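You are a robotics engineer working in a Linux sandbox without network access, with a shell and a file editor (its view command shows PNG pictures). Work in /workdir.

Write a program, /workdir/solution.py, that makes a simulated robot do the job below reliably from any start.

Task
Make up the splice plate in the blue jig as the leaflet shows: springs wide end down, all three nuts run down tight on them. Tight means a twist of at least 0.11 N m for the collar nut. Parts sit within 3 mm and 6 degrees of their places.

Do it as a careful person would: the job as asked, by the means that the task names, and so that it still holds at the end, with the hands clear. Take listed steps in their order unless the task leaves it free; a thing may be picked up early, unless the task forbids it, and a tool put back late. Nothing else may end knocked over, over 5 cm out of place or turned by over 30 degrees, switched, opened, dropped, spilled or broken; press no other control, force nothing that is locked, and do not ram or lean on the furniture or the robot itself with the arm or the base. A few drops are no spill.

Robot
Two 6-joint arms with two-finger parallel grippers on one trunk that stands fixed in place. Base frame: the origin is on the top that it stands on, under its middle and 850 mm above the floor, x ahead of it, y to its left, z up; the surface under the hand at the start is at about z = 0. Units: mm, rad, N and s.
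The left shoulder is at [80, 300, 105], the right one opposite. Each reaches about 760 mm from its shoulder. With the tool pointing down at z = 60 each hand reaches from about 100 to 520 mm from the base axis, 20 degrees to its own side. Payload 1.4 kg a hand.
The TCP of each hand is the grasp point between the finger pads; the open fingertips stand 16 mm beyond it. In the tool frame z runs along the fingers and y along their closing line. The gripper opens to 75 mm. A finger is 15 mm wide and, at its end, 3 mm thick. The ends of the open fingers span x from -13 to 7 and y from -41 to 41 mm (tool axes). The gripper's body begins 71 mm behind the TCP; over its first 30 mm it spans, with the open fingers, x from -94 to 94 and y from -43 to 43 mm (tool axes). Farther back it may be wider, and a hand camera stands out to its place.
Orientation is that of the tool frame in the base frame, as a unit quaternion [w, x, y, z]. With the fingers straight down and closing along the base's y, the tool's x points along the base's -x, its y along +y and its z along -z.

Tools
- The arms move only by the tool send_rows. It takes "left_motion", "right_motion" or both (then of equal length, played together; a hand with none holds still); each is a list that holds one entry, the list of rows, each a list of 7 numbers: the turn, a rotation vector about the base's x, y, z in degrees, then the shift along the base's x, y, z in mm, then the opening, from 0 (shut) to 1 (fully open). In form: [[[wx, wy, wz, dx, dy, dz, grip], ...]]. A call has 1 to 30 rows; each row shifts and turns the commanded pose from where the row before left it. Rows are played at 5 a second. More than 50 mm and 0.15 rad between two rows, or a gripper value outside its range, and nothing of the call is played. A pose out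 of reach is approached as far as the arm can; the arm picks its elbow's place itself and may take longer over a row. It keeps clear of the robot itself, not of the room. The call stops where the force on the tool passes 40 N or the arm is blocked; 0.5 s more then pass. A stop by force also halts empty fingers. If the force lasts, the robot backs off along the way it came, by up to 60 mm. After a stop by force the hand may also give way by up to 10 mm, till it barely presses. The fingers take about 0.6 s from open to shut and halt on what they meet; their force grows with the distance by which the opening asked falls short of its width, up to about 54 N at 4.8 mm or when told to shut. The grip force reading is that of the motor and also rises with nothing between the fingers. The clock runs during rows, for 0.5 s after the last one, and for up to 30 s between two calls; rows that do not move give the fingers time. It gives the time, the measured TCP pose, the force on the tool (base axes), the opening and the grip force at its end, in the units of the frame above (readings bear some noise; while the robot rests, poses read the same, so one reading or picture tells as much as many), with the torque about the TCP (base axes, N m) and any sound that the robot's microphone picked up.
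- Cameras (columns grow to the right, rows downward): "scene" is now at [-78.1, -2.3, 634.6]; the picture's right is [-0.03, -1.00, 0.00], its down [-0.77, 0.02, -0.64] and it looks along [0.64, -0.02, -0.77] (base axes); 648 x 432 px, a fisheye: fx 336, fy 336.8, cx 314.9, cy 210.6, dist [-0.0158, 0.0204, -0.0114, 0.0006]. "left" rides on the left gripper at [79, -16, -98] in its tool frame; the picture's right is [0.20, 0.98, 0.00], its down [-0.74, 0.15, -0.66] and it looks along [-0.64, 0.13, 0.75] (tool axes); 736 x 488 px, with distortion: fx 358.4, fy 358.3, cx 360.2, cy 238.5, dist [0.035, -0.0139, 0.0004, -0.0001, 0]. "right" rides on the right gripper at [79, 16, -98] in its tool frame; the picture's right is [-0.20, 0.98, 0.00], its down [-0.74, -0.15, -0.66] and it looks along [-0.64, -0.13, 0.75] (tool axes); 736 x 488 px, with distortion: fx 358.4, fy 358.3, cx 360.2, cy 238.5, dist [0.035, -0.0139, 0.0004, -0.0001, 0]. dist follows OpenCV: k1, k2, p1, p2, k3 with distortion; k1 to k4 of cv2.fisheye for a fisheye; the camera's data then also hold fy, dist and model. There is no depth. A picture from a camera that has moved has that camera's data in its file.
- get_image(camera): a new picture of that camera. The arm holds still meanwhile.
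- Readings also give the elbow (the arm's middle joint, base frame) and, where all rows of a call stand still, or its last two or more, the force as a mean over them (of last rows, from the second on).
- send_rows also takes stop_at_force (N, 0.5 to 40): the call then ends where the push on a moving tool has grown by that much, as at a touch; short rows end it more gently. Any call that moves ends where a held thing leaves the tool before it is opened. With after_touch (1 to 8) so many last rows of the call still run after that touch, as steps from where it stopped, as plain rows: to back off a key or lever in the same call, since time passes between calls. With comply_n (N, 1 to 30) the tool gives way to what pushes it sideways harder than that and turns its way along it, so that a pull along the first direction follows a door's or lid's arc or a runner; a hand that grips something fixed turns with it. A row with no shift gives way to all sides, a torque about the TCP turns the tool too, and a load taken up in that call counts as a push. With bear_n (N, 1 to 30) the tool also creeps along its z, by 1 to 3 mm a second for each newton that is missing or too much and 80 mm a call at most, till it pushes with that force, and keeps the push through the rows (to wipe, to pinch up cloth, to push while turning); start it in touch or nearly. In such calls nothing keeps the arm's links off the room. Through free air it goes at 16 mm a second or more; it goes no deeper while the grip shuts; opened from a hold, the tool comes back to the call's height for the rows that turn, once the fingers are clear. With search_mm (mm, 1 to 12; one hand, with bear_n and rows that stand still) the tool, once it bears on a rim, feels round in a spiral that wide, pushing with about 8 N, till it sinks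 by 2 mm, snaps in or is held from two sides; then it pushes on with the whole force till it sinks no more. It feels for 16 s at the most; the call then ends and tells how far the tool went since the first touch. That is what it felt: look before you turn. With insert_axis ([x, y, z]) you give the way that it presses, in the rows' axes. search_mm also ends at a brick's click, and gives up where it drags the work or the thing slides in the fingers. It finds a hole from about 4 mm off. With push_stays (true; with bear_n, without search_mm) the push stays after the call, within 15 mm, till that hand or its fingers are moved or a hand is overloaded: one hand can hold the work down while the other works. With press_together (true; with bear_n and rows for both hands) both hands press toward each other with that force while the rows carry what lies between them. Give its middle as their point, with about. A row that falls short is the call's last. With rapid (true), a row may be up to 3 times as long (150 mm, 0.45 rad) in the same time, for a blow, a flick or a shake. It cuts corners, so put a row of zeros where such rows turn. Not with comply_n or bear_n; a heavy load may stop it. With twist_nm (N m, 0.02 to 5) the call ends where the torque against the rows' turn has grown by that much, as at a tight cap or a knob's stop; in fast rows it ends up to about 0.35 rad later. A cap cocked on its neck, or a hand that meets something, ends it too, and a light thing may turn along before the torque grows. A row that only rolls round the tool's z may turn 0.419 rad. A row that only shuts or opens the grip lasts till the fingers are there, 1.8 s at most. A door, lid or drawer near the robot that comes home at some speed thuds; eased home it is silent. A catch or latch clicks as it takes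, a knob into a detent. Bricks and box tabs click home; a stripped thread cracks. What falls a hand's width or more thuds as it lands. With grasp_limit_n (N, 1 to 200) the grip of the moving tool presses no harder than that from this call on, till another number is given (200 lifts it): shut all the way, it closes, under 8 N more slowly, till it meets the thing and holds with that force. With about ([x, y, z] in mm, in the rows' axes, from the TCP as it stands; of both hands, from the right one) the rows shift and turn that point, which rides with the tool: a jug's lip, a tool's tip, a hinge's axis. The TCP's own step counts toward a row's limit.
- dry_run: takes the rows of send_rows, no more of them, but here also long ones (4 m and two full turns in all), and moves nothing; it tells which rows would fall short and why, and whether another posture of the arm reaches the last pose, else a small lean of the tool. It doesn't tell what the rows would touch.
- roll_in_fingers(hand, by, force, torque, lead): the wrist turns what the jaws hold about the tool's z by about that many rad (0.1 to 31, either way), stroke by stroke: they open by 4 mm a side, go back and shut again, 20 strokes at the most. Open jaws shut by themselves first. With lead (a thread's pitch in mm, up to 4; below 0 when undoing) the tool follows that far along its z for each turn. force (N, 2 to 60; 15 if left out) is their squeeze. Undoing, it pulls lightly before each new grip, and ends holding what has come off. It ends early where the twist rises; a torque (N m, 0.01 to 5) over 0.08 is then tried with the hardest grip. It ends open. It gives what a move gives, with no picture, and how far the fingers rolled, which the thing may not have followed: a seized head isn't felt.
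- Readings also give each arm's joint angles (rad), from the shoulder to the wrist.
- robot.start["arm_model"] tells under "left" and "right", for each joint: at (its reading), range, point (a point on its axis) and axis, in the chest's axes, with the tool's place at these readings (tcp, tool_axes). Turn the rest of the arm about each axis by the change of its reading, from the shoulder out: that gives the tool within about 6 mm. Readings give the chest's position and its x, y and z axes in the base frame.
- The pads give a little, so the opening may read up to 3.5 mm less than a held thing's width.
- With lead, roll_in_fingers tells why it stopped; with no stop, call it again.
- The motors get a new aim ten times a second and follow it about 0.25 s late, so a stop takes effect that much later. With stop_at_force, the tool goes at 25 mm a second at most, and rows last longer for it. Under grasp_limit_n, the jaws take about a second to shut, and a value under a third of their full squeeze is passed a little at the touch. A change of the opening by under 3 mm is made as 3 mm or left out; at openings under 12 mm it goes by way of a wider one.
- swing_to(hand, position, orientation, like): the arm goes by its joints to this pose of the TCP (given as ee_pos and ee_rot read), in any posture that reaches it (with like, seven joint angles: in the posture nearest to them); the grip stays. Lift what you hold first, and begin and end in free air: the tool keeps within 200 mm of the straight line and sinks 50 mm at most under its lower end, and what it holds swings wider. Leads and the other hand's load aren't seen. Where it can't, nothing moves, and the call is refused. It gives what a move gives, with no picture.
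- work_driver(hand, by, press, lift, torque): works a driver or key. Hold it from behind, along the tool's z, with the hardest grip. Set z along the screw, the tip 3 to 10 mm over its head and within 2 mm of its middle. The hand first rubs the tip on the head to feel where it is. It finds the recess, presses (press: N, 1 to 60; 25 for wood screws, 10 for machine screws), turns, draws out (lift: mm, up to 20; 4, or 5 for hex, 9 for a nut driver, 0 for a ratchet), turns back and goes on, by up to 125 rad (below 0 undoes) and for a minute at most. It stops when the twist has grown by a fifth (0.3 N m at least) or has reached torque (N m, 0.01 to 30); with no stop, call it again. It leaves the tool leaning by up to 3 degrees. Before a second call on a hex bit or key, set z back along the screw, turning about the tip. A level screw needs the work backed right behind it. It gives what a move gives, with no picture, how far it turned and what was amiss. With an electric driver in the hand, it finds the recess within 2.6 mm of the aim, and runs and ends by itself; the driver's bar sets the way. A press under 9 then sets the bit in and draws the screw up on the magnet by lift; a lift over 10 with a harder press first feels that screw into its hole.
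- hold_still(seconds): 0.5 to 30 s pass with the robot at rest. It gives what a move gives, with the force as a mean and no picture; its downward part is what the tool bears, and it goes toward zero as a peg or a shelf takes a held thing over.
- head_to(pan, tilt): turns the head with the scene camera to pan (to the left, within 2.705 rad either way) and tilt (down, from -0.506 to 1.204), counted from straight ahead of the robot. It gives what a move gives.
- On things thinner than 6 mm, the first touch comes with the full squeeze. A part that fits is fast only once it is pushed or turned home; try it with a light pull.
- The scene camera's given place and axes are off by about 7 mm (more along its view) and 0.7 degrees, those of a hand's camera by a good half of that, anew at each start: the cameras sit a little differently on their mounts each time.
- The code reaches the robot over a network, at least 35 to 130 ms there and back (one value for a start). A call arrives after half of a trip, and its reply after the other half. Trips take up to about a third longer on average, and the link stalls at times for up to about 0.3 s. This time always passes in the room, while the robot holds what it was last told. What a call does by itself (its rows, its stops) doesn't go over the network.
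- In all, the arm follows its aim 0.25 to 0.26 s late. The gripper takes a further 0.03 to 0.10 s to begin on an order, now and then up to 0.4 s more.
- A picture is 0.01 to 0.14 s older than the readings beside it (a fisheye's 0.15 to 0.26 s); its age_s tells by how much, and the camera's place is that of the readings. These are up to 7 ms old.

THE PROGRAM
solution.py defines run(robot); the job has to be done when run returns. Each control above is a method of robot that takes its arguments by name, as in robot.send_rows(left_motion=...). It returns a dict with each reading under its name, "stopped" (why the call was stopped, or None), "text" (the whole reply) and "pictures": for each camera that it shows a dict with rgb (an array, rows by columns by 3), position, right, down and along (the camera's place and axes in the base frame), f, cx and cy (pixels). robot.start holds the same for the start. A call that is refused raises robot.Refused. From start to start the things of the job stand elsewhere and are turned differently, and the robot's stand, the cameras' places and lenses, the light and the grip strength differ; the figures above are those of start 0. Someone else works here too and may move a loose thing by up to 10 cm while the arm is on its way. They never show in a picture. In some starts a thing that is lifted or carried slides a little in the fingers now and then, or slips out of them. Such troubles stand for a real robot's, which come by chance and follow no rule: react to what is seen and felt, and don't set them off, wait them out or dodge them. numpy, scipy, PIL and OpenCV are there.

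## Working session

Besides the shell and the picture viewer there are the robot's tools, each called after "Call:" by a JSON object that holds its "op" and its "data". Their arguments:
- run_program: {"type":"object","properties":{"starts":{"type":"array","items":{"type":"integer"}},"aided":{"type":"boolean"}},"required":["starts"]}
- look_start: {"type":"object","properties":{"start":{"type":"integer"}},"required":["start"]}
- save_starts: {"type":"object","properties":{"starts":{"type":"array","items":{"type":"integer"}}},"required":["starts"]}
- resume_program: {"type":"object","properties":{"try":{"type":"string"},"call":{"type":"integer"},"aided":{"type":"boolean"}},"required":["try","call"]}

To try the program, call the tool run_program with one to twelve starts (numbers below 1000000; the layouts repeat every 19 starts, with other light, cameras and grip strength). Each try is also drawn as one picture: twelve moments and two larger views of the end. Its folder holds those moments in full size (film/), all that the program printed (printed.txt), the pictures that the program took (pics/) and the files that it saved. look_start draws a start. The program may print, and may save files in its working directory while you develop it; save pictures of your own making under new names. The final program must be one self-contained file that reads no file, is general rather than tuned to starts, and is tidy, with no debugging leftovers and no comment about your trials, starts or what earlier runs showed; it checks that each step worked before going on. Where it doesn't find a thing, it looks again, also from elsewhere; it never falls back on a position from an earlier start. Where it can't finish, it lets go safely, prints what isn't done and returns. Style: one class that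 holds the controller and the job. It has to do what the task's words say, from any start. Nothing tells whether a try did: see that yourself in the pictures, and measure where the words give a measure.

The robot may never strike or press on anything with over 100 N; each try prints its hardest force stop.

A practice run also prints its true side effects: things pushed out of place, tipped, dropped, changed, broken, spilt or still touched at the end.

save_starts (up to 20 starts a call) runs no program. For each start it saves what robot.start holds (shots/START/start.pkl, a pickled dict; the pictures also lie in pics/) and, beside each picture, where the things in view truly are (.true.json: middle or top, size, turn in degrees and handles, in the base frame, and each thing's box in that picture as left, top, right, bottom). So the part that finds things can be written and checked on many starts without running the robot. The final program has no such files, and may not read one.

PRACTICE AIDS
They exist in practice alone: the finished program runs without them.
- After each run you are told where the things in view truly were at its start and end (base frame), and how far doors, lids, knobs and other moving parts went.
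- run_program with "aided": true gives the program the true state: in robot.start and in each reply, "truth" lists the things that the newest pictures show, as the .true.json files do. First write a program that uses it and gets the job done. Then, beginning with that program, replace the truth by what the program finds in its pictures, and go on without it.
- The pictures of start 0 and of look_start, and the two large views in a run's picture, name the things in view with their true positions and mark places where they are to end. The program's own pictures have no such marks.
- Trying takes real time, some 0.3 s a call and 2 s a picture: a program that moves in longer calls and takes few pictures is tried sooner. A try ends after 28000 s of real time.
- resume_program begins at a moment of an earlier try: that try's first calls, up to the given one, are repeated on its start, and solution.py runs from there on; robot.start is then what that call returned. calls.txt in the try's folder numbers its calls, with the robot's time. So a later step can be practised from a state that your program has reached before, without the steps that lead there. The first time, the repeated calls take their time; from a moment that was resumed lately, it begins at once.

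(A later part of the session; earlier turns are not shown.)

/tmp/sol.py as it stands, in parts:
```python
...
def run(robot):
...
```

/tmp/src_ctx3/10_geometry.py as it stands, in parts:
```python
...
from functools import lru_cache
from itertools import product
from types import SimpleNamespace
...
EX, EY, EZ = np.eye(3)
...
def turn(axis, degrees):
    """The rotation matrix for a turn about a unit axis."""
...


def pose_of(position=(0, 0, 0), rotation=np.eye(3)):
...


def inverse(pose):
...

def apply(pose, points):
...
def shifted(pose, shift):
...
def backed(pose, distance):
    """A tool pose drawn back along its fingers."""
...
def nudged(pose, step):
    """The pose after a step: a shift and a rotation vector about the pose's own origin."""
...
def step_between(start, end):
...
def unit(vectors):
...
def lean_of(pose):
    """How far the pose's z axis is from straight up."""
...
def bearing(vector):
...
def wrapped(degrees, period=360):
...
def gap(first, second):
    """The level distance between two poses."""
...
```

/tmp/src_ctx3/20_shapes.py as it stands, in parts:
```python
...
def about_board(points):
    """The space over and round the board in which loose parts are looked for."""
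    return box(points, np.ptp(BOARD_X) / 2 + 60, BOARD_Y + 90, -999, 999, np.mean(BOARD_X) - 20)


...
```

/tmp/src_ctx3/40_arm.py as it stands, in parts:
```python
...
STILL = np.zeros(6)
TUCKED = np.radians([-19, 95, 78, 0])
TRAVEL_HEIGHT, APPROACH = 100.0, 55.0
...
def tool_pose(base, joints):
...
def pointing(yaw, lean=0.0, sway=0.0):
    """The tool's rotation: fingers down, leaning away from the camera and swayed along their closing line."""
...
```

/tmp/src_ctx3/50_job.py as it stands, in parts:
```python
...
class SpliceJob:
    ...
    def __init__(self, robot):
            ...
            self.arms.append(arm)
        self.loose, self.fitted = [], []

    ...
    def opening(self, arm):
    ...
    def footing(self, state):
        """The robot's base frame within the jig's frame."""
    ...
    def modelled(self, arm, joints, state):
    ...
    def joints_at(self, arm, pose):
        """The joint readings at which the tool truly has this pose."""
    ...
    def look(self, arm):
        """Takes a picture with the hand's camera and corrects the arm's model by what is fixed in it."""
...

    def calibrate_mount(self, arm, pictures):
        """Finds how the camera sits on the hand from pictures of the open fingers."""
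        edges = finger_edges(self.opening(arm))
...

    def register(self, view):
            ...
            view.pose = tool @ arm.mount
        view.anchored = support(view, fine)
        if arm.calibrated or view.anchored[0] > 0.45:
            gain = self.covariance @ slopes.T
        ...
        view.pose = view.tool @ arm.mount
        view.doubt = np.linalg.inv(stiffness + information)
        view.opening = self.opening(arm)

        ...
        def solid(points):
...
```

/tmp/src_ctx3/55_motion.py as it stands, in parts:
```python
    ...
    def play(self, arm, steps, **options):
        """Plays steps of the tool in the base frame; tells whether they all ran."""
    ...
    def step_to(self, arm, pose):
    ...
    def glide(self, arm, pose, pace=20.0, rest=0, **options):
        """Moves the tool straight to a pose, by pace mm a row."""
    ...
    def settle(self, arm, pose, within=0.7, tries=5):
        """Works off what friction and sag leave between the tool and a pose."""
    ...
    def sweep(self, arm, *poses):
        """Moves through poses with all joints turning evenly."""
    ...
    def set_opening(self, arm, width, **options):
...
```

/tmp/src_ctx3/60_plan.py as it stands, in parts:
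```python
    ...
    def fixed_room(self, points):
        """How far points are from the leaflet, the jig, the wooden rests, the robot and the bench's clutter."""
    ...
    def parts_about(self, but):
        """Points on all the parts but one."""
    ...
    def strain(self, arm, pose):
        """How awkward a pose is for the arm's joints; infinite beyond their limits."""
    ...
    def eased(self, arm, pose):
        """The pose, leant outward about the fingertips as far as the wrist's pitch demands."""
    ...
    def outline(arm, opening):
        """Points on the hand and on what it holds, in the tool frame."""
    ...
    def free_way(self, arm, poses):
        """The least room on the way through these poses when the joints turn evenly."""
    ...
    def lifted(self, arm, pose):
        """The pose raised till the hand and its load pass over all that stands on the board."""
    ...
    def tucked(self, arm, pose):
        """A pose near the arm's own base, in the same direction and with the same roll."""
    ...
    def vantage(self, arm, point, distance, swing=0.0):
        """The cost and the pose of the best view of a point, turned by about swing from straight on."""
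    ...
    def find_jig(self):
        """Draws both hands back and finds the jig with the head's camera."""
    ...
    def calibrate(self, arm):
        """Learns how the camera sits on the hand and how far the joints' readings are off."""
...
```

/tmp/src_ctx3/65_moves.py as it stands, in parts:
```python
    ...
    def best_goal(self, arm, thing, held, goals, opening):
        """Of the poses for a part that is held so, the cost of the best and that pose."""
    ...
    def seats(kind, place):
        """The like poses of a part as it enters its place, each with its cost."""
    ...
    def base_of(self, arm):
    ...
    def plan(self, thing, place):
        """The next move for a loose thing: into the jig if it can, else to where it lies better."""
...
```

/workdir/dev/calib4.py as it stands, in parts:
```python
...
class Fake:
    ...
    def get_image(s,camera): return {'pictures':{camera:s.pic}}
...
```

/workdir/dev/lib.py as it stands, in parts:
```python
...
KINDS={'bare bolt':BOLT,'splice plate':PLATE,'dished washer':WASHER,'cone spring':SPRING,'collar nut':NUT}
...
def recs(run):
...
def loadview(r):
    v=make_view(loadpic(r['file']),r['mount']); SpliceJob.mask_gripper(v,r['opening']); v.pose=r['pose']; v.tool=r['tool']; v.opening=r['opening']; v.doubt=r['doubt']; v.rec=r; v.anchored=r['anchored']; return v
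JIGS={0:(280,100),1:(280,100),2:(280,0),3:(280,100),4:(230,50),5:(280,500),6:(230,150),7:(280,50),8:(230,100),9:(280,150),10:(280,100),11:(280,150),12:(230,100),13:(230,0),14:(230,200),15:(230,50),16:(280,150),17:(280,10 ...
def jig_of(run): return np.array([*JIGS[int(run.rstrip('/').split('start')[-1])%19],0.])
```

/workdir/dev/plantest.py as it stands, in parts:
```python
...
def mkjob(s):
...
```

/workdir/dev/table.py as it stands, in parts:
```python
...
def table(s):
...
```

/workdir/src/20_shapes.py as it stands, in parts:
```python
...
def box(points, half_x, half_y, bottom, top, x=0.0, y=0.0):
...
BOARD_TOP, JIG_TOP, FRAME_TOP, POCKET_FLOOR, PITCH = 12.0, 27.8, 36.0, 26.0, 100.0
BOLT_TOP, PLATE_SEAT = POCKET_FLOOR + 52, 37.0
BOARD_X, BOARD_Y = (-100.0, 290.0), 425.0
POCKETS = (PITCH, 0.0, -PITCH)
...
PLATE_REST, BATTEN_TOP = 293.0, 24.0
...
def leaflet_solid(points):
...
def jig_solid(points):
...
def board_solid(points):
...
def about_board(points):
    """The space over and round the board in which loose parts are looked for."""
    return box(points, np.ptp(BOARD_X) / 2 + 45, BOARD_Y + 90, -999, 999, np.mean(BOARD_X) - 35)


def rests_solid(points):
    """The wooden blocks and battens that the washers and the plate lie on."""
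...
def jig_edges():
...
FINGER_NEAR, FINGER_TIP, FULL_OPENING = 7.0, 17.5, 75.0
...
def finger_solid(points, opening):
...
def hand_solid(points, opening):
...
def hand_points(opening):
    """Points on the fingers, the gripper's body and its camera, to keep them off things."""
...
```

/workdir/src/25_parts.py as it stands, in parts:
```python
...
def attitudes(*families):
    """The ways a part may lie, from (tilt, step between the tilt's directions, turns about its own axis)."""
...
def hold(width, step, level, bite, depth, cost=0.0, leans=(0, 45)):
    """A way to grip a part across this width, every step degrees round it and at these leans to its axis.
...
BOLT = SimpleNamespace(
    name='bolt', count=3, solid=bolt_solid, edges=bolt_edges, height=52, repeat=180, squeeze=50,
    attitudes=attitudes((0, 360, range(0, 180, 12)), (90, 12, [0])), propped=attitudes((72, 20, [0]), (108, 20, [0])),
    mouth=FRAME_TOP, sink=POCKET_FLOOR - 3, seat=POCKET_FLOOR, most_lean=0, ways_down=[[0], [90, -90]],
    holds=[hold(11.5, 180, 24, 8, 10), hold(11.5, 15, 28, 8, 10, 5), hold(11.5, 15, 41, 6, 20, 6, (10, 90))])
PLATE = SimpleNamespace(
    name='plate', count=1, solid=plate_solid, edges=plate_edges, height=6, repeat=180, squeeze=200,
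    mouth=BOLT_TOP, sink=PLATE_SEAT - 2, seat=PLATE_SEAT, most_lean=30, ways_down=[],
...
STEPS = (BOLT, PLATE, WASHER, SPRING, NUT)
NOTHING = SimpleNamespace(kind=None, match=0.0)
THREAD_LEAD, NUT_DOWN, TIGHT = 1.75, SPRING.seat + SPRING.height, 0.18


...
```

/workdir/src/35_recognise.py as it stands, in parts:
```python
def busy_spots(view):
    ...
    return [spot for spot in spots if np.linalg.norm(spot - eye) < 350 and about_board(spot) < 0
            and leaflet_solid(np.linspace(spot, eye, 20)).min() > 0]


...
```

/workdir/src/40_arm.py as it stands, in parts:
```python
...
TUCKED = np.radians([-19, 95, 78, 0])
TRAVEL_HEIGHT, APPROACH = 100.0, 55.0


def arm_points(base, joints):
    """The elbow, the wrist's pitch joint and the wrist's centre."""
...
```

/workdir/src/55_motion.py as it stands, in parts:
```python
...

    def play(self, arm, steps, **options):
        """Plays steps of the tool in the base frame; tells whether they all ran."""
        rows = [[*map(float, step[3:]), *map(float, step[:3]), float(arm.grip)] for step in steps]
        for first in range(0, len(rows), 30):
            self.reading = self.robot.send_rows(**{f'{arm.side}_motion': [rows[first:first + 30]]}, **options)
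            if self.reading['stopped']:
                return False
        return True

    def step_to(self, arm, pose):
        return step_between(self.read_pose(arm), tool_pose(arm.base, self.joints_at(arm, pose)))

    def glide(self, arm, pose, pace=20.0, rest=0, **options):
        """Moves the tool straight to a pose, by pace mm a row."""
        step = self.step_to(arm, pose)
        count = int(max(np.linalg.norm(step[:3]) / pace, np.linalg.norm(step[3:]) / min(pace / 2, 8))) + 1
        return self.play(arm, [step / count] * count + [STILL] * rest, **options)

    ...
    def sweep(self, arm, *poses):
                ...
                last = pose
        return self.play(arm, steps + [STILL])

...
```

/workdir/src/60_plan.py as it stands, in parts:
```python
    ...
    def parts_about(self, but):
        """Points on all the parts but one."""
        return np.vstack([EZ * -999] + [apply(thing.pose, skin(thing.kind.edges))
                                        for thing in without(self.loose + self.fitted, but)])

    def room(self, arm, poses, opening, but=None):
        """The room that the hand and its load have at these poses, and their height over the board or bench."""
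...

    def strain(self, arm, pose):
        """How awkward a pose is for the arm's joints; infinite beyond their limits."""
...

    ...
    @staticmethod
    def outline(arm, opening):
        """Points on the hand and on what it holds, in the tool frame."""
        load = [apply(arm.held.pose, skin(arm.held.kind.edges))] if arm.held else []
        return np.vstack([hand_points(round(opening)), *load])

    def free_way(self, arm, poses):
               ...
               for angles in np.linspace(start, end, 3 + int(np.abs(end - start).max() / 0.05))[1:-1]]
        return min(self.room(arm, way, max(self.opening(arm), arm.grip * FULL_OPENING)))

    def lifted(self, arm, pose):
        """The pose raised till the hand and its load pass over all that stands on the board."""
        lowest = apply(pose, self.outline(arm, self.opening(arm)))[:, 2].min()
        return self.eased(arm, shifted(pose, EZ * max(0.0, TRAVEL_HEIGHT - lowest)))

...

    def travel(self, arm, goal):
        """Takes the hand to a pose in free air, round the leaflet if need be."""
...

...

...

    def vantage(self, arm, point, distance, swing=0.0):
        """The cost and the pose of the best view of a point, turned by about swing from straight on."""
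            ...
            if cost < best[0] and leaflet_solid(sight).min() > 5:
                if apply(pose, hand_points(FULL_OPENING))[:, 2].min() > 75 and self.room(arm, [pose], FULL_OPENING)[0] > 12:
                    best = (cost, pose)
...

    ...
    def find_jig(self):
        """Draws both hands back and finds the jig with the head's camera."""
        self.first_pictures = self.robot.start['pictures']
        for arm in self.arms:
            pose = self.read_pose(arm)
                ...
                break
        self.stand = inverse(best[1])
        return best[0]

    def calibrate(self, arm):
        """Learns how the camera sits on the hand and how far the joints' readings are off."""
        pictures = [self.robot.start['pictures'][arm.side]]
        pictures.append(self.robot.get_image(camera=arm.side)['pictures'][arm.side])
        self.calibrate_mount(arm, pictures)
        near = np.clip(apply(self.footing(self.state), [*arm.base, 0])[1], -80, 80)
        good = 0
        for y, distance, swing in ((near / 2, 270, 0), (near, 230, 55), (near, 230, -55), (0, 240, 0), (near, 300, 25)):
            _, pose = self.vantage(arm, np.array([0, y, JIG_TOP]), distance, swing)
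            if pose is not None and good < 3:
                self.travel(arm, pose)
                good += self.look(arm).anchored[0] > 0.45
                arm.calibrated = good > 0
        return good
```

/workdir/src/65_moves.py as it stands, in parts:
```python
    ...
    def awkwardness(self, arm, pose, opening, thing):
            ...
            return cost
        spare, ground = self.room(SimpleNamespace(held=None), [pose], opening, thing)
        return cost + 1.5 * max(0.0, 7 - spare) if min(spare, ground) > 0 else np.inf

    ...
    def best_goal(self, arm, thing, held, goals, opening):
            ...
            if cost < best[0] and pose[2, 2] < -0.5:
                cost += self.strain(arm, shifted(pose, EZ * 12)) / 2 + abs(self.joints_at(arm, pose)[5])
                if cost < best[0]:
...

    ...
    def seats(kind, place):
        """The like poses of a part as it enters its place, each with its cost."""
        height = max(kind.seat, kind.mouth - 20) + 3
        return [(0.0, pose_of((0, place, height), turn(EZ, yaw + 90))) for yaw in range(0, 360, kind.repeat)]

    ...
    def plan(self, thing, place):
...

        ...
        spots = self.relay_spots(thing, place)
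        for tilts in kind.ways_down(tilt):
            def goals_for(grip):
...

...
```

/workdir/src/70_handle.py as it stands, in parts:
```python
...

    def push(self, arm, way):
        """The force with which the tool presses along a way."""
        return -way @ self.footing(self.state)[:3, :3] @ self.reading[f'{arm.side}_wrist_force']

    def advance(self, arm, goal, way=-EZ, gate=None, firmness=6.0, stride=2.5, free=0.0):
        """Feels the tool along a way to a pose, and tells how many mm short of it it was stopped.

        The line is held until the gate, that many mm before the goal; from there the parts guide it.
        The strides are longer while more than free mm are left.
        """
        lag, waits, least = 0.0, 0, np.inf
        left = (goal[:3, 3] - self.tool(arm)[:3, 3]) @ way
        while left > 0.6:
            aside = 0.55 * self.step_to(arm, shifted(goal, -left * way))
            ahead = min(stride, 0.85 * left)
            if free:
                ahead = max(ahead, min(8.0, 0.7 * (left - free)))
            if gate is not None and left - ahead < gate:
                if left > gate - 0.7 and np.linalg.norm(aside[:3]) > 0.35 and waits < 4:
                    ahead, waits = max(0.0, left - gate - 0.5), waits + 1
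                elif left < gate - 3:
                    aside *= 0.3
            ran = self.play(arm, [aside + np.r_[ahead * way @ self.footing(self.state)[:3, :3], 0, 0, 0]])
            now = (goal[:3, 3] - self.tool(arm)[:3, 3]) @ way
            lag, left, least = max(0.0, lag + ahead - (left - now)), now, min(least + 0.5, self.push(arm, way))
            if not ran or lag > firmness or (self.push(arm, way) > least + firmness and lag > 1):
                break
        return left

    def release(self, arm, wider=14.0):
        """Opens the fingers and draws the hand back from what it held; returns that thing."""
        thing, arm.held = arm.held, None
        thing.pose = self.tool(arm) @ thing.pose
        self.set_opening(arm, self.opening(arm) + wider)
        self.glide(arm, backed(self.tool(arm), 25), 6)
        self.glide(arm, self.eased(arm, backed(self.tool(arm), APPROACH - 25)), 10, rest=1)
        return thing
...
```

```bash
cd /workdir; python - <<'E'
p='src/20_shapes.py'; s=open(p).read()
s=s.replace("return box(points, np.ptp(BOARD_X) / 2 + 45, BOARD_Y + 90, -999, 999, np.mean(BOARD_X) - 35)","return box(points, np.ptp(BOARD_X) / 2 + 60, BOARD_Y + 90, -999, 999, np.mean(BOARD_X) - 20)")
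open(p,'w').write(s)
p='src/35_recognise.py'; s=open(p).read()
s=s.replace("            and leaflet_solid(np.linspace(spot, eye, 20)).min() > 0]","            and spot[0] < BOARD_X[1] and leaflet_solid(np.linspace(spot, eye, 20)).min() > 0]")
open(p,'w').write(s)

p='src/50_job.py'; s=open(p).read()
s=s.replace("self.loose, self.fitted = [], []","self.loose, self.fitted, self.lost_at = [], [], None")
s=s.replace("view.anchored = support(view, fine)\n        if arm.calibrated or view.anchored[0] > 0.45:","view.anchored = support(view, fine)[0] > 0.4\n        if arm.calibrated or view.anchored:")
s=s.replace('''    def calibrate_mount(self, arm, pictures):
        """Finds how the camera sits on the hand from pictures of the open fingers."""''','''    def calibrate_mount(self, arm, pictures):
        """Finds how the camera sits on the hand from pictures of the open fingers; tells whether it did."""''')
s=s.replace("        view.doubt = np.linalg.inv(stiffness + information)\n","")
open(p,'w').write(s)

p='src/55_motion.py'; s=open(p).read()
a=s.index("    def play("); b=s.index("    def step_to(")
s=s[:a]+'''    def play(self, arm, steps, **options):
        """Plays steps of the tool in the base frame; tells whether they all ran before a twist ended them."""
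        rows = [[*map(float, step[3:]), *map(float, step[:3]), float(arm.grip)] for step in steps]
        for first in range(0, len(rows), 30):
            self.reading = self.robot.send_rows(**{f'{arm.side}_motion': [rows[first:first + 30]]}, **options)
            stopped = self.reading['stopped']
            if arm.held and (self.opening(arm) < arm.held.width - 6 or 'left the tool' in (stopped or '')):
                name, arm.held, self.lost_at = arm.held.kind.name, None, self.tool(arm)[:3, 3]
                raise RuntimeError(f'the {name} slipped out of the fingers')
            if stopped and 'twist_nm' in options and ('twist' in stopped or 'torque' in stopped):
                return False
            if stopped:
                raise RuntimeError(f'the {arm.side} arm was stopped: {stopped}')
        return True

'''+s[b:]
s=s.replace("        return self.play(arm, [step / count] * count + [STILL] * rest, **options)","        self.play(arm, [step / count] * count + [STILL] * rest)").replace("pace=20.0, rest=0, **options","pace=20.0, rest=0")
s=s.replace("        return self.play(arm, steps + [STILL])","        self.play(arm, steps + [STILL])")
s+='''
    def push(self, arm, way):
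        """The force with which the tool presses along a way."""
        return -way @ self.footing(self.state)[:3, :3] @ self.reading[f'{arm.side}_wrist_force']

    def advance(self, arm, goal, way=-EZ, gate=None, free=0.0, press=False):
        """Feels the tool along a way to a pose, and tells how many mm short of it it was stopped.

        The line is held until the gate, that many mm before the goal; from there the parts guide it.
        The strides are longer while more than free mm are left. The push is let off unless it is to press.
        """
        lag, waits, least, heading = 0.0, 0, np.inf, np.r_[way @ self.footing(self.state)[:3, :3], 0, 0, 0]
        left = (goal[:3, 3] - self.tool(arm)[:3, 3]) @ way
        while left > 0.6:
            aside = 0.55 * self.step_to(arm, shifted(goal, -left * way))
            ahead = max(min(STRIDE, 0.85 * left), min(8.0, 0.7 * (left - free)) if free else 0)
            if gate is not None and left - ahead < gate:
                if left > gate - 0.7 and np.linalg.norm(aside[:3]) > 0.35 and waits < 4:
                    ahead, waits = max(0.0, left - gate - 0.5), waits + 1
                elif left < gate - 3:
                    aside *= 0.3
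            self.play(arm, [aside + ahead * heading])
            now = (goal[:3, 3] - self.tool(arm)[:3, 3]) @ way
            lag, left, least = max(0.0, lag + ahead - (left - now)), now, min(least + 0.5, self.push(arm, way))
            if lag > MOST_LAG or (self.push(arm, way) > least + TOUCH and lag > 1):
                if not press:
                    self.play(arm, [-0.8 * lag * heading])
                break
        return left

    def roll(self, arm, start, degrees, pace, sink=0.0, **options):
        """Turns the tool from a pose about the upright through its TCP; tells whether it got all the way."""
        path = [tool_pose(arm.base, self.joints_at(arm, nudged(start, share * np.r_[0, 0, -sink, 0, 0, degrees])))
                for share in np.linspace(0, 1, 2 + int(abs(degrees) / pace))]
        return self.play(arm, [step_between(*pair) for pair in zip(path, path[1:])] + [STILL], **options)
'''
open(p,'w').write(s)

p='src/40_arm.py'; s=open(p).read()
s=s.replace("TRAVEL_HEIGHT, APPROACH = 100.0, 55.0\n","TRAVEL_HEIGHT, APPROACH = 100.0, 55.0\nSTRIDE, MOST_LAG, TOUCH = 2.5, 6.0, 6.0\nSURVEY = ((-40, 130), (-20, 310), (100, 440), (190, 340), (50, 0), (-40, -130), (-20, -330), (100, -250), (110, -430), (200, -340))\n")
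open(p,'w').write(s)

p='src/60_plan.py'; s=open(p).read()
s=s.replace('''        return np.vstack([EZ * -999] + [apply(thing.pose, skin(thing.kind.edges))
                                        for thing in without(self.loose + self.fitted, but)])''','''        return np.vstack([EZ * -999] + [points_on(thing) for thing in without(self.loose + self.fitted, but)])''')
a=s.index("    def room("); b=s.index("    def strain(")
s=s[:a]+'''    def ground(self, points):
        """The solid of all that a part may lie on."""
        plates = [box(apply(inverse(thing.pose), points), 125, 24, -99, PLATE.height)
                  for thing in self.loose + self.fitted if thing.kind is PLATE]
        return np.min([board_solid(points), rests_solid(points), jig_solid(points), *plates], 0)

    def room(self, poses, opening, load=None, but=None):
        """The room that a hand and its load have at these poses, and their height over the board or bench."""
        cloud = np.array([apply(pose, self.outline(opening, load)) for pose in poses])
        spare, parts = self.fixed_room(cloud), self.parts_about(but)
        for pose in poses:
            near = apply(inverse(pose), parts[np.linalg.norm(parts - pose[:3, 3], axis=1) < 190])
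            spare = min(spare, hand_solid(near, opening).min(initial=99) - 1.5)
            if load:
                spare = min(spare, load.kind.solid(apply(inverse(load.pose), near)).min(initial=99))
        return spare, board_solid(cloud).min()

'''+s[b:]
s=s.replace('''    def outline(arm, opening):
        """Points on the hand and on what it holds, in the tool frame."""
        load = [apply(arm.held.pose, skin(arm.held.kind.edges))] if arm.held else []
        return np.vstack([hand_points(round(opening)), *load])''','''    def outline(opening, load):
        """Points on a hand and on its load, in the tool frame."""
        return np.vstack([hand_points(round(opening))] + ([points_on(load)] if load else []))''')
s=s.replace("return min(self.room(arm, way, max(self.opening(arm), arm.grip * FULL_OPENING)))","return min(self.room(way, max(self.opening(arm), arm.grip * FULL_OPENING), arm.held))")
s=s.replace('''        lowest = apply(pose, self.outline(arm, self.opening(arm)))[:, 2].min()
        return self.eased(arm, shifted(pose, EZ * max(0.0, TRAVEL_HEIGHT - lowest)))''','''        bottom = apply(pose, self.outline(self.opening(arm), arm.held))[:, 2].min()
        return self.eased(arm, shifted(pose, EZ * max(0.0, TRAVEL_HEIGHT - bottom)))''')
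a=s.index("    def travel("); b=s.index("    def vantage(")
s=s[:a]+'''    def route(self, arm, goal):
        """Takes the hand to a pose in free air, round the leaflet if need be."""
        def ways_out(pose):
            high = self.lifted(arm, pose)
            back = shifted(high, EX * min(0.0, max(-130.0, 10 - high[0, 3])))
            return [[], [high], [high, back], [high, back, self.tucked(arm, back)], [high, self.tucked(arm, high)]]

        if gap(self.tool(arm), goal) > 80:
            arm.trim = np.eye(4)
        start, goal, best = self.tool(arm), self.eased(arm, goal), (-np.inf, None)
        needed = min(self.room([start, goal], self.opening(arm), arm.held))
        needed = min(12.0, needed - 0.2 * abs(needed))
        for way in sorted((out + back[::-1] for out, back in product(ways_out(start), ways_out(goal))), key=len):
            if best[0] < needed and all(self.strain(arm, pose) < np.inf for pose in way):
                best = max(best, (self.free_way(arm, [start, *way, goal]), way), key=lambda found: found[0])
        if best[0] < min(0.0, needed) - 3:
            raise RuntimeError(f'there is no free way for the {arm.side} arm')
        self.sweep(arm, *best[1], goal)

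    def park(self, arm):
        if not arm.parked:
            self.route(arm, self.modelled(arm, np.r_[np.sign(arm.base[1]) * 0.7, TUCKED, 0], self.state))
            arm.parked = True

    def travel(self, arm, goal):
        """Takes the hand to a pose in free air, with the other one out of its way."""
        self.park(*without(self.arms, arm))
        arm.parked = False
        self.route(arm, goal)

'''+s[b:]
s=s.replace("self.room(arm, [pose], FULL_OPENING)[0] > 12","self.room([pose], FULL_OPENING)[0] > 12")
s=s.replace("        self.first_pictures = self.robot.start['pictures']\n","")
s=s.replace('''        self.stand = inverse(best[1])
        return best[0]''','''        if best[0] < 0.15:
            raise RuntimeError('the jig was not found')
        self.stand = inverse(best[1])''')
a=s.index("    def calibrate(")
s=s[:a]+'''    def calibrate(self, arm):
        """Learns how the camera sits on the hand and how far the joints' readings are off."""
        pictures, mounted, good = [self.robot.start['pictures'][arm.side]], False, 0
        near = np.clip(self.base_of(arm)[1], -80, 80)
        for y, distance, swing in ((near / 2, 270, 0), (near, 230, 55), (near, 230, -55), (0, 240, 0), (near, 300, 25)):
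            _, pose = self.vantage(arm, np.array([0, y, JIG_TOP]), distance, swing)
            if pose is not None and good < 3:
                if not mounted:
                    pictures.append(self.robot.get_image(camera=arm.side)['pictures'][arm.side])
                    mounted = self.calibrate_mount(arm, pictures)
                self.travel(arm, pose)
                good += self.look(arm).anchored
                arm.calibrated = mounted and good > 0

    # ------------------------------------------------------------------------------ finding parts

    def missing(self, least_match):
        """The kinds of which not all parts are known with this match."""
        known = [thing.kind for thing in self.loose if thing.match > least_match] + [thing.kind for thing in self.fitted]
        return [kind for kind in STEPS if sum(other is kind for other in known) < kind.count]

    def note(self, thing):
        """Keeps a thing that was seen, unless something that is better known has its place."""
        def clashes(other):
            distance = np.linalg.norm(middle(thing.kind, thing.pose) - middle(other.kind, other.pose))
            return other.kind is thing.kind is PLATE or (PLATE not in (thing.kind, other.kind) and distance < 21)

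        rivals = [other for other in self.loose if clashes(other)]
        if thing.match > max(FAINT, best_of(rivals).match) and not any(map(clashes, self.fitted)):
            thing.failures = max([other.failures for other in rivals], default=0)
            self.loose = [other for other in self.loose if not clashes(other)] + [thing]

    def scan(self, view, thorough=False):
        """Notes the missing parts that a picture shows; if thorough, also those on the jig or the plate."""
        kinds = self.missing(SURE)
        if PLATE in kinds:
            for height in (BATTEN_TOP, BOARD_TOP):
                match, pose = plate_in(view, height)
                if match > 0.35:
                    self.note(self.refit(view, SimpleNamespace(kind=PLATE, pose=pose)))
        for spot in busy_spots(view):
            known = [points_on(thing) for thing in self.loose if thing.match > SURE and thing.kind is not PLATE]
            if not thorough:
                known += [jig_edges()[:, :3]] + [points_on(thing) for thing in self.loose if thing.kind is PLATE]
                known += [points_on(thing) for thing in self.fitted]
            if not any(covers(view, points, spot) for points in known):
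                thing = recognise(view, spot, without(kinds, PLATE), self.ground)
                if thing is not NOTHING:
                    self.note(thing)

    def inspect_point(self, point, distance, swing=0.0):
        """A picture of a point from the hand that sees it best, or None."""
        views = [(*self.vantage(arm, point, distance, swing), arm) for arm in self.arms if arm.calibrated]
        _, pose, arm = min(views, key=lambda view: view[0] + 3 * view[2].parked)
        if pose is None:
            return None
        arm.grip = 1.0
        self.travel(arm, pose)
        return self.look(arm)

    def search(self, least_match, swings=(0, 55, -55)):
        """Looks over the board, first where a part was lost, until all are known with this match."""
        points, near, self.lost_at = [np.array([*point, 20.0]) for point in SURVEY], self.lost_at, None
        if near is not None:
            near = np.array([*near[:2], 20.0])
            points = [near] + sorted(points, key=lambda point: np.linalg.norm(point - near))
        for swing, point in product(swings, points):
            view = self.missing(least_match) and self.inspect_point(point, 270, swing)
            if view:
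                self.scan(view)
                if near is not None and self.missing(least_match):
                    self.scan(view, thorough=True)
'''
open(p,'w').write(s)

p='src/25_parts.py'; s=open(p).read()
s=s.replace("NOTHING = SimpleNamespace(kind=None, match=0.0)\n","NOTHING = SimpleNamespace(kind=None, match=0.0)\nFAINT, FAIR, SURE = 0.33, 0.45, 0.55\n")
open(p,'w').write(s)

p='src/65_moves.py'; s=open(p).read()
s=s.replace("self.room(SimpleNamespace(held=None), [pose], opening, thing)","self.room([pose], opening, but=thing)")
s=s.replace("for tilts in kind.ways_down(tilt):","for tilts in kind.ways_down:")
s=s.replace('''                cost += self.strain(arm, shifted(pose, EZ * 12)) / 2 + abs(self.joints_at(arm, pose)[5])''','''                roll = self.joints_at(arm, pose)[5]
                cost += self.strain(arm, shifted(pose, EZ * 12)) / 2 + abs(roll + (1.6 if thing.kind is NUT else 0))''')
s=s.replace('''        height = max(kind.seat, kind.mouth - 20) + 3
''','''        height = max(kind.seat, kind.mouth - 20) + 3
''')
open(p,'w').write(s)

open('src/70_handle.py','w').write('''
    # ----------------------------------------------------------------------------------- measuring

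    @staticmethod
    def refit(view, thing):
        """A loose thing fitted anew, near to where and how it was last seen."""
        kind, upright = thing.kind, lean_of(thing.pose) < 8
        if kind is PLATE or not upright:
            poses = [nudged(thing.pose, np.r_[0, 0, 0, 0, 0, yaw]) for yaw in (-4, 0, 4)]
        else:
            poses = [pose_of(thing.pose[:3, 3], rotation) for rotation in kind.attitudes[0]]
        tilt = 0.7 if upright else 4
        return best_fit(view, kind, poses, shift_grid(13, 1), (3, 3, 2, tilt, tilt, 15))

    def locate(self, view, thing, doubt=False):
        """Measures a loose thing in a close picture; in doubt, also how it may lie otherwise."""
        best = self.refit(view, thing)
        if thing.kind is not PLATE and (doubt or best.match < SURE) and best.match < 0.75:
            other = recognise(view, middle(thing.kind, thing.pose), [thing.kind], self.ground, 16)
            best = other if other.match > best.match + 0.02 else best
        if best.match < FAINT:
            self.loose, self.lost_at = without(self.loose, thing), thing.pose[:3, 3]
            self.scan(view)
            raise RuntimeError(f'the {thing.kind.name} is no longer where it was seen')
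        thing.pose, thing.match = best.pose, best.match

    def check_load(self, view):
        """Measures how the held part lies in the fingers, in which it may have slid."""
        arm, tool = view.arm, view.tool
        kind, pose = arm.held.kind, tool @ arm.held.pose
        bare = SimpleNamespace(**{**vars(view), 'clear': np.ones_like(view.clear)})
        others = self.screen(arm, tool, arm.held)

        def screen(points):
            return np.minimum(finger_solid(apply(inverse(tool), points), view.opening) - 0.8, others(points))

        across = tool[:3, 1]
        slide = unit(-EZ + across[2] * across)
        axes = np.array([np.cross(across, slide), across, slide]).T
        sigmas = (2, 0.5, 1.5, 0.7, 2.5, 4 if kind in (BOLT, SPRING) else 0.7)
        best = refined(bare, kind, pose, sigmas, screen, axes)
        if best.match < 0.5:
            starts = [nudged(pose, np.r_[depth * slide, pitch * across]) @ pose_of(rotation=turn(EZ, yaw))
                      for depth in np.arange(-6, 26 if kind is BOLT else 10, 3.0)
                      for pitch in ((-14, 0, 14) if kind is not PLATE else (-4, 0, 4))
                      for yaw in ((-30, -15, 0, 15, 30) if kind is BOLT else (0,))]
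            other = best_fit(bare, kind, starts, shift_grid(7, 0.7, (axes[:, 0],)), sigmas, screen, axes)
            best = other if other.match > best.match + 0.04 else best
        arm.held.match = best.match
        if best.match > 0.25:
            arm.held.pose = inverse(tool) @ best.pose

    def stack(self, place):
        """The parts that are set in at a place, from the bolt up."""
        return [thing for thing in self.fitted if thing.place == place or thing.kind is PLATE]

    def check_bolt(self, view, place):
        """Measures where the bolt at a place stands, by what shows of it above the other parts."""
        bolt, *above = self.stack(place)
        top = max([FRAME_TOP] + [thing.kind.seat + thing.kind.height for thing in above])
        others = self.screen(view.arm, view.tool, bolt)
        upright = pose_of((*bolt.pose[:2, 3], POCKET_FLOOR), turn(EZ, 90))
        fit = refined(view, BOLT, upright, (1.2, 1.2, 0.3, 0.3, 0.3, 2),
                      lambda points: np.minimum(others(points), points[..., 2] - top - 1))
        if fit.match > 0.3:
            bolt.pose = fit.pose

    def check_seat(self, view, kind, place):
        """The part of this kind that a picture shows at its seat, or about there."""
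        rotations = SPRING.attitudes[0] if kind is SPRING else [turn(EZ, 90)]
        poses = [pose_of((0, place, kind.seat + 0.5), rotation) for rotation in rotations]
        sigmas = (2, 2, 2 if kind is PLATE else 0.7, 1.5, 1.5, 15 if kind is SPRING else 2)
        return best_fit(view, kind, poses, shift_grid(5, 0.7), sigmas, self.screen(view.arm, view.tool))

    # ------------------------------------------------------------------------------------ handling

    def approach(self, thing, place):
        """Brings a hand over a loose thing and measures it; returns the move that is planned for it."""
        for visit in range(4):
            move = self.plan(thing, place)
            if move:
                arm, above = move.grip.arm, backed(thing.pose @ move.grip.pose, APPROACH)
                step = step_between(self.tool(arm), self.eased(arm, above))
                arm.grip = min(1.0, move.grip.opening / FULL_OPENING)
                if visit and np.linalg.norm(step[:3]) < 20 and np.linalg.norm(step[3:]) < 12:
                    return move
                self.travel(arm, above)
                view = self.look(arm)
            else:
                view = visit < 2 and self.inspect_point(middle(thing.kind, thing.pose), 210, 50 * visit)
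            if not view:
                break
            self.locate(view, thing, doubt=visit == 0)
        raise RuntimeError(f'the {thing.kind.name} cannot be gripped where it lies')

    def take(self, thing, grip):
        """Picks up a loose thing that the hand is over."""
        arm, kind, before = grip.arm, thing.kind, thing.pose
        self.glide(arm, backed(before @ grip.pose, kind.height - grip.hold.level + grip.hold.bite + 6), 8, rest=1)
        self.locate(self.look(arm), thing)
        goal = pose_of(middle(kind, thing.pose) - middle(kind, before)) @ before @ grip.pose
        flat = grip.hold.bite < 3
        if self.advance(arm, backed(goal, -3.5 * flat), goal[:3, 2], free=4 + 3.5 * flat) > 8:
            raise RuntimeError(f'the fingers met something on their way to the {kind.name}')
        held = inverse(self.tool(arm)) @ thing.pose
        held[1, 3] -= apply(held, EZ * grip.hold.level)[1]
        self.set_opening(arm, 0, grasp_limit_n=kind.squeeze)
        if abs(self.opening(arm) - grip.hold.width) > 3.5:
            raise RuntimeError(f'the fingers closed badly on the {kind.name}')
        arm.held = SimpleNamespace(kind=kind, pose=held, width=self.opening(arm), home=thing.pose, failures=thing.failures)
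        self.loose = without(self.loose, thing)
        self.glide(arm, shifted(self.tool(arm), EZ * 30), 6)

    def withdraw(self, arm, wider=14.0):
        """Opens the fingers and draws the hand back along them."""
        self.set_opening(arm, self.opening(arm) + wider)
        self.glide(arm, backed(self.tool(arm), 25), 6)
        self.glide(arm, self.eased(arm, backed(self.tool(arm), APPROACH - 25)), 10, rest=1)

    def let_go(self, arm):
        """Leaves the held thing where it is, among the loose ones, and returns it."""
        thing, arm.held = arm.held, None
        thing.pose, thing.match = self.tool(arm) @ thing.pose, 1.0
        self.loose.append(thing)
        self.withdraw(arm)
        return thing

    def lay_down(self, arm, goals):
        """Sets the held part down at the best of these poses."""
        self.check_load(self.look(arm))
        goal = self.best_goal(arm, arm.held, arm.held.pose, goals, self.opening(arm) + 12)[1]
        goal = arm.held.home if goal is None else goal
        self.travel(arm, shifted(goal, EZ * 40) @ inverse(arm.held.pose))
        self.check_load(self.look(arm))
        self.glide(arm, shifted(goal, EZ * 14) @ inverse(arm.held.pose), 8)
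        self.advance(arm, shifted(goal, EZ * -12) @ inverse(arm.held.pose))
        self.let_go(arm)

    def set_in(self, arm, place):
        """Brings the held part down to its seat."""
        kind = arm.held.kind
        seat = self.best_goal(arm, arm.held, arm.held.pose, self.seats(kind, place), self.opening(arm) + 12)[1]
        if seat is None:
            raise RuntimeError(f'the {kind.name} lies awkwardly in the fingers')

        def over(height, aside=(0, 0), on_bolt=True):
            point = apply(self.stack(place)[0].pose, EZ * BOLT.height)[:2] if on_bolt and kind not in (BOLT, PLATE) else (0, place)
            return pose_of((*np.add(point, aside), height), seat[:3, :3]) @ inverse(arm.held.pose)

        def height():
            return (self.tool(arm) @ arm.held.pose)[2, 3]

        self.travel(arm, over(kind.mouth + 32))
        view = self.look(arm)
        self.check_load(view)
        if kind not in (BOLT, PLATE):
            self.check_bolt(view, place)
        for aside in ((0, 0), (0, 0), (1.5, 0), (-1.5, 0), (0, 1.5), (0, -1.5)):
            self.advance(arm, over(kind.mouth + 7, aside), free=3)
            self.check_load(self.look(arm))
            self.advance(arm, over(kind.mouth - 6, aside), gate=7.5, press=kind is NUT)
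            if kind.seat < height() < kind.mouth - 4:
                self.advance(arm, over(kind.sink, on_bolt=False), gate=99 if kind in (BOLT, PLATE) else None, free=10)
            if height() < kind.seat + (7 if kind is WASHER else 4.5):
                if kind is not NUT:
                    self.settle(arm, over(height() + 0.4, on_bolt=False), 0.6, 4)
                return
            self.glide(arm, over(kind.mouth + 16), 6)
        raise RuntimeError(f'the {kind.name} does not go down to its seat')

    # ---------------------------------------------------------------------------- running nuts down

    def stroke_limits(self, arm, place):
        """The highest and the lowest yaw of the tool between which the arm can turn a nut at a place."""
        spot = np.array([0, place, BOLT_TOP + 15])
        yaws = bearing(spot - self.base_of(arm)) + np.arange(-140, 141, 2)
        runs = [list(run) for free, run in groupby(yaws, lambda yaw: self.strain(arm, pose_of(spot, pointing(yaw))) < np.inf) if free]
        longest = max(runs, key=len)
        return longest[-1] - 2, longest[0] + 2

    def check_nut(self, view, nut, place):
        """Measures a nut on its bolt."""
        poses = [pose_of((0, place, nut.pose[2, 3] + rise), rotation) for rotation in NUT.attitudes[0] for rise in (-1.5, 1.5)]
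        fit = best_fit(view, NUT, poses, shift_grid(2.5, 0.7), (1, 1, 2, 0.7, 0.7, 15))
        if fit.match < FAINT:
            raise RuntimeError('the nut is no longer on its bolt')
        nut.pose = fit.pose

    def regrip(self, arm, nut, place, yaw, highest, squeeze):
        """Opens the fingers, goes back from a yaw as far as the arm can, and grips the nut's flats; returns that yaw."""
        def over(heading):
            return pose_of(apply(nut.pose, EZ * NUT.holds[0].level) + EZ * (FINGER_TIP - NUT.holds[0].bite), pointing(heading))

        def on_flats(heading):
            return heading - wrapped(heading - bearing(nut.pose[:3, 0]), 60)

        self.set_opening(arm, 36)
        start = min(highest, on_flats(highest - 18))
        self.roll(arm, over(yaw), start - yaw, 16)
        self.check_nut(self.look(arm), nut, place)
        start = min(highest, on_flats(start))
        self.settle(arm, over(start), 1.0, 3)
        self.set_opening(arm, 0, grasp_limit_n=squeeze)
        return start

    def run_down(self, arm, place):
        """Screws the held nut down, stroke by stroke, until it resists a slow turn twice running."""
        highest, lowest_yaw = self.stroke_limits(arm, place)
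        nut, arm.held, stalls = arm.held, None, 0
        nut.pose = self.tool(arm) @ nut.pose
        yaw = highest + wrapped(bearing(-self.tool(arm)[:3, 0]) - highest + 150) - 150
        for stroke in range(22):
            start = self.tool(arm)
            degrees = max(lowest_yaw - yaw, -60 if stalls else -360)
            ran = self.roll(arm, start, degrees, 4 if stalls else 16, -degrees / 360 * THREAD_LEAD + (1.5 if 0 < stroke < 4 else 0),
                            twist_nm=TIGHT)
            turned = degrees + wrapped(bearing(-self.tool(arm)[:3, 0]) - bearing(-start[:3, 0]) - degrees - 150) + 150
            nut.pose = nudged(nut.pose, np.r_[0, 0, turned / 360 * THREAD_LEAD, 0, 0, turned])
            stalls = 0 if ran else stalls + 1
            if stalls >= 2 and nut.pose[2, 3] < NUT_DOWN + 4:
                self.withdraw(arm)
                return nut
            yaw = self.regrip(arm, nut, place, yaw + turned, highest, 40 if stalls else 15)
        raise RuntimeError('the nut does not run down')

    # ------------------------------------------------------------------------------------- the job

    def recover(self):
        """After trouble, puts back what a hand still holds and draws the hands up."""
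        for arm in self.arms:
            if arm.held:
                self.glide(arm, self.lifted(arm, self.tool(arm)), 8)
                self.lay_down(arm, [])
            elif not arm.parked and self.tool(arm)[2, 3] < TRAVEL_HEIGHT + 10:
                self.withdraw(arm, 12 * (arm.grip == 0))

    def attempt(self, kind, place):
        """Moves one part of a kind toward its place; tells whether it now sits there."""
        if self.lost_at is not None or not any(thing.kind is kind for thing in self.loose):
            self.search(FAINT)
        thing = min((thing for thing in self.loose if thing.kind is kind), default=None,
                    key=lambda thing: (thing.failures, thing.match < FAIR, -thing.pose[1, 3]))
        if thing is None:
            raise RuntimeError(f'no {kind.name} was found')
        thing.failures += 1
        move = self.approach(thing, place)
        arm = move.grip.arm
        self.take(thing, move.grip)
        if move.goals is not None:
            arm.held.failures -= 2
            self.lay_down(arm, move.goals)
            return False
        self.set_in(arm, place)
        if kind is NUT:
            self.lost_at = np.array([0, place, 0])
            thing, self.lost_at = self.run_down(arm, place), None
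        else:
            thing = self.let_go(arm)
            seen = self.check_seat(self.look(arm), kind, place)
            if seen.match > 0.25:
                thing.pose = seen.pose
            self.loose = without(self.loose, thing)
        thing.place = place
        self.fitted.append(thing)
        return True

    def fit(self, kind, place):
        """Gets one part to its place, in spite of troubles on the way."""
        trouble = None
        for _ in range(12):
            try:
                if trouble:
                    self.recover()
                trouble = None
                if self.attempt(kind, place):
                    return
            except (RuntimeError, self.robot.Refused) as error:
                trouble = error
                print(f'Trouble: {error}.')
        raise RuntimeError(f'the {kind.name} could not be fitted')

    def work(self):
        self.find_jig()
        for arm in self.arms:
            self.calibrate(arm)
        self.search(FAIR, swings=[0])
        for kind in STEPS:
            for place in POCKETS if kind.count > 1 else [0.0]:
                self.fit(kind, place)
        for arm in self.arms:
            self.park(arm)
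''')
p='src/10_geometry.py'; s=open(p).read()
s=s.replace("from itertools import product","from itertools import groupby, product")
open(p,'w').write(s)
E
cat dev/plantest.py
```

```text
from lib import *
from table import table
import time
def things_of(s):
    J=np.array([*JIGS[s],0]); out=[]
    for t in table(s):
        k=KINDS[t['name']]; c=np.array(t['centre'])-J
        Rm=turn(EZ,t['yaw'])
        if t['tilt']>3: Rm=(turn(EX,t['tilt'])@Rm) if t['tilt']<60 else Rm@turn(EX,t['tilt'])
        out.append(SimpleNamespace(kind=k,pose=pose_of(c-Rm[:,2]*k.height/2,Rm),match=1))
    return out
def mkjob(s):
    st=pickle.load(open(f'/workdir/shots/{s}/start.pkl','rb'))
    job=SpliceJob(SimpleNamespace(start=st)); job.stand=pose_of(-np.array([*JIGS[s],0.]))
    for a in job.arms: a.calibrated=not(s==5 and a.side=='right')
    job.loose=things_of(s); return job
if __name__=='__main__':
  for s in map(int,sys.argv[1:]):
    job=mkjob(s); o=''; t0=time.time()
    for kind in (BOLT,PLATE,WASHER,SPRING,NUT):
        T=sorted([t for t in job.loose if t.kind is kind],key=lambda t:-t.pose[1,3]); o+=' | '+kind.name[0].upper()
        for t,place in zip(T,[0] if kind is PLATE else POCKETS):
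            o+=' '
            for i in range(5):
                m=job.plan(t,place)
                if m is None: o+='NONE(%d,%d)'%tuple(t.pose[:2,3]); break
                g=m.grip; o+='%s%d'%(g.arm.side[0],g.lean)
                if m.goals is None:
                    job.loose=without(job.loose,t); t.pose=pose_of((0,place,kind.seat),turn(EZ,90)); job.fitted.append(t); break
                c,goal=job.best_goal(g.arm,t,inverse(g.pose),m.goals,g.hold.width+11); o+='>(%d,%d t%d)'%(*goal[:2,3],lean_of(goal)+.5)
                if lean_of(goal)<60: goal=pose_of((*goal[:2,3],12),turn(EZ,17))
                t.pose=goal
    print(s,o,'%.0fs'%(time.time()-t0),flush=True)
```

```bash
cd /workdir; python - <<'E'
p='src/60_plan.py'; s=open(p).read()
s=s.replace('''        rivals = [other for other in self.loose if clashes(other)]
        if thing.match > max(FAINT, best_of(rivals).match) and not any(map(clashes, self.fitted)):
            thing.failures = max([other.failures for other in rivals], default=0)
            self.loose = [other for other in self.loose if not clashes(other)] + [thing]
''','''        if thing.match > FAINT and not any(map(clashes, self.fitted)):
            rivals = [other for other in self.loose if clashes(other)]
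            if thing.match > best_of(rivals).match:
                thing.failures = max([other.failures for other in rivals], default=0)
                self.loose = [other for other in self.loose if not clashes(other)] + [thing]
''')
s=s.replace('''                thing = recognise(view, spot, without(kinds, PLATE), self.ground)
                if thing is not NOTHING:
                    self.note(thing)
''','''                self.note(recognise(view, spot, without(kinds, PLATE), self.ground))
''')
open(p,'w').write(s)
p='dev/lib.py'; s=open(p).read()
s=s.replace("v.doubt=r['doubt']; ","")
open(p,'w').write(s)
E
cat > dev/surv.py <<'E'
from plantest import *
from multiprocessing import Pool
def work(run):
    s=int(run.split('start')[-1]); job=mkjob(s); J=jig_of(run); T=table(s); job.loose=[]; t0=time.process_time(); o=[run]
    for r in recs(run):
        if r['tag']=='survey' and job.missing(FAIR): job.scan(loadview(r))
    o.append('cpu %.0f missing %s'%(time.process_time()-t0,[k.name for k in job.missing(FAIR)]))
    for th in sorted(job.loose,key=lambda t:t.kind.name):
        c=middle(th.kind,th.pose); t=min(T,key=lambda t:np.linalg.norm(t['centre']-J-c)); e=c-(t['centre']-J)
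        ok=KINDS[t['name']] is th.kind and np.linalg.norm(e)<8 and abs(lean_of(th.pose)-t['tilt'])<10
        if not ok or th.match<.6 or t['tilt']>3: o.append(f"  {'ok ' if ok else 'BAD'} {th.kind.name} {th.match:.2f} {c.round()} lean {lean_of(th.pose):.0f} | {t['name']} {t['tilt']} e {e.round()}")
    return '\n'.join(o)
cv2.setNumThreads(1)
print('\n'.join(Pool(2).map(work,[r for r in sorted(glob.glob('/workdir/runs/009_*')) if os.path.exists(r+'/views.pkl')],1)))
E
cd dev; export OMP_NUM_THREADS=1 OPENBLAS_NUM_THREADS=1; time python surv.py
```

```text
/workdir/runs/009_start1
cpu 13 missing ['bolt']
  ok  bolt 0.45 [179. 260.  38.] lean 0 | bare bolt 0 e [ 2. -0. -0.]
  ok  bolt 0.49 [190. 453.   6.] lean 91 | bare bolt 90 e [2. 1. 0.]
  ok  bolt 0.56 [ 72. -41.  38.] lean 0 | bare bolt 0 e [ 1. -1. -0.]
  BAD spring 0.49 [ 118. -440.   14.] lean 102 | cone spring 27 e [ 3. -1. -3.]
/workdir/runs/009_start11
cpu 19 missing []
  ok  bolt 0.53 [-68. 222.  38.] lean 0 | bare bolt 0 e [ 1.  1. -0.]
  ok  bolt 0.53 [194. 285.  38.] lean 0 | bare bolt 0 e [ 2. -0. -0.]
  ok  bolt 0.64 [164. 480.   6.] lean 90 | bare bolt 90 e [ 0.  2. -0.]
  BAD nut 0.66 [ 127. -462.   10.] lean 108 | collar nut 180 e [ 4. -2.  3.]
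/workdir/runs/009_start13
cpu 0 missing ['bolt', 'plate', 'washer', 'spring', 'nut']
/workdir/runs/009_start18
cpu 17 missing ['bolt']
  ok  bolt 0.60 [ 67. -41.  38.] lean 1 | bare bolt 0 e [ 1. -0.  0.]
  ok  nut 0.66 [ 217. -465.    6.] lean 180 | collar nut 180 e [-2. -5. -1.]
  ok  plate 0.57 [ -0. 294.  28.] lean 0 | splice plate 0 e [-0.  1.  1.]
  BAD spring 0.34 [ 92. 389.  26.] lean 103 | splice plate 0 e [92. 96. -1.]
  BAD spring 0.36 [273. 198.  23.] lean 178 | bare bolt 0 e [129. -37. -15.]
  ok  spring 0.55 [  75. -442.   16.] lean 28 | cone spring 29 e [ 1. -4. -1.]
/workdir/runs/009_start5
cpu 19 missing ['bolt']
  ok  bolt 0.52 [-57. 203.  38.] lean 0 | bare bolt 0 e [-1.  2. -0.]
  BAD bolt 0.36 [-53. 438.  12.] lean 67 | bare bolt 0 e [  4. 101. -26.]
  ok  bolt 0.60 [-58. 340.  38.] lean 0 | bare bolt 0 e [-1.  3. -0.]
  ok  nut 0.51 [ -64. -440.    7.] lean 0 | collar nut 0 e [ 0. -2. -0.]
  BAD washer 0.36 [313. 289.   7.] lean 22 | bare bolt 0 e [152. -38. -31.]
  BAD washer 0.33 [ 71. 406.  20.] lean 25 | bare bolt 0 e [-90.  79. -18.]
/workdir/runs/009_start8
cpu 16 missing []
  ok  bolt 0.56 [158. 285.  38.] lean 0 | bare bolt 0 e [ 2. -1. -0.]
  ok  bolt 0.57 [198. 400.  38.] lean 0 | bare bolt 0 e [ 3.  0. -0.]
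  ok  nut 0.62 [ 139. -442.   13.] lean 35 | collar nut 36 e [ 1. -7.  0.]
  BAD washer 0.33 [ -79. -432.    8.] lean 33 | dished washer 0 e [-79. -47. -15.]
real	0m47.218s
user	1m24.453s
sys	0m0.366s
```

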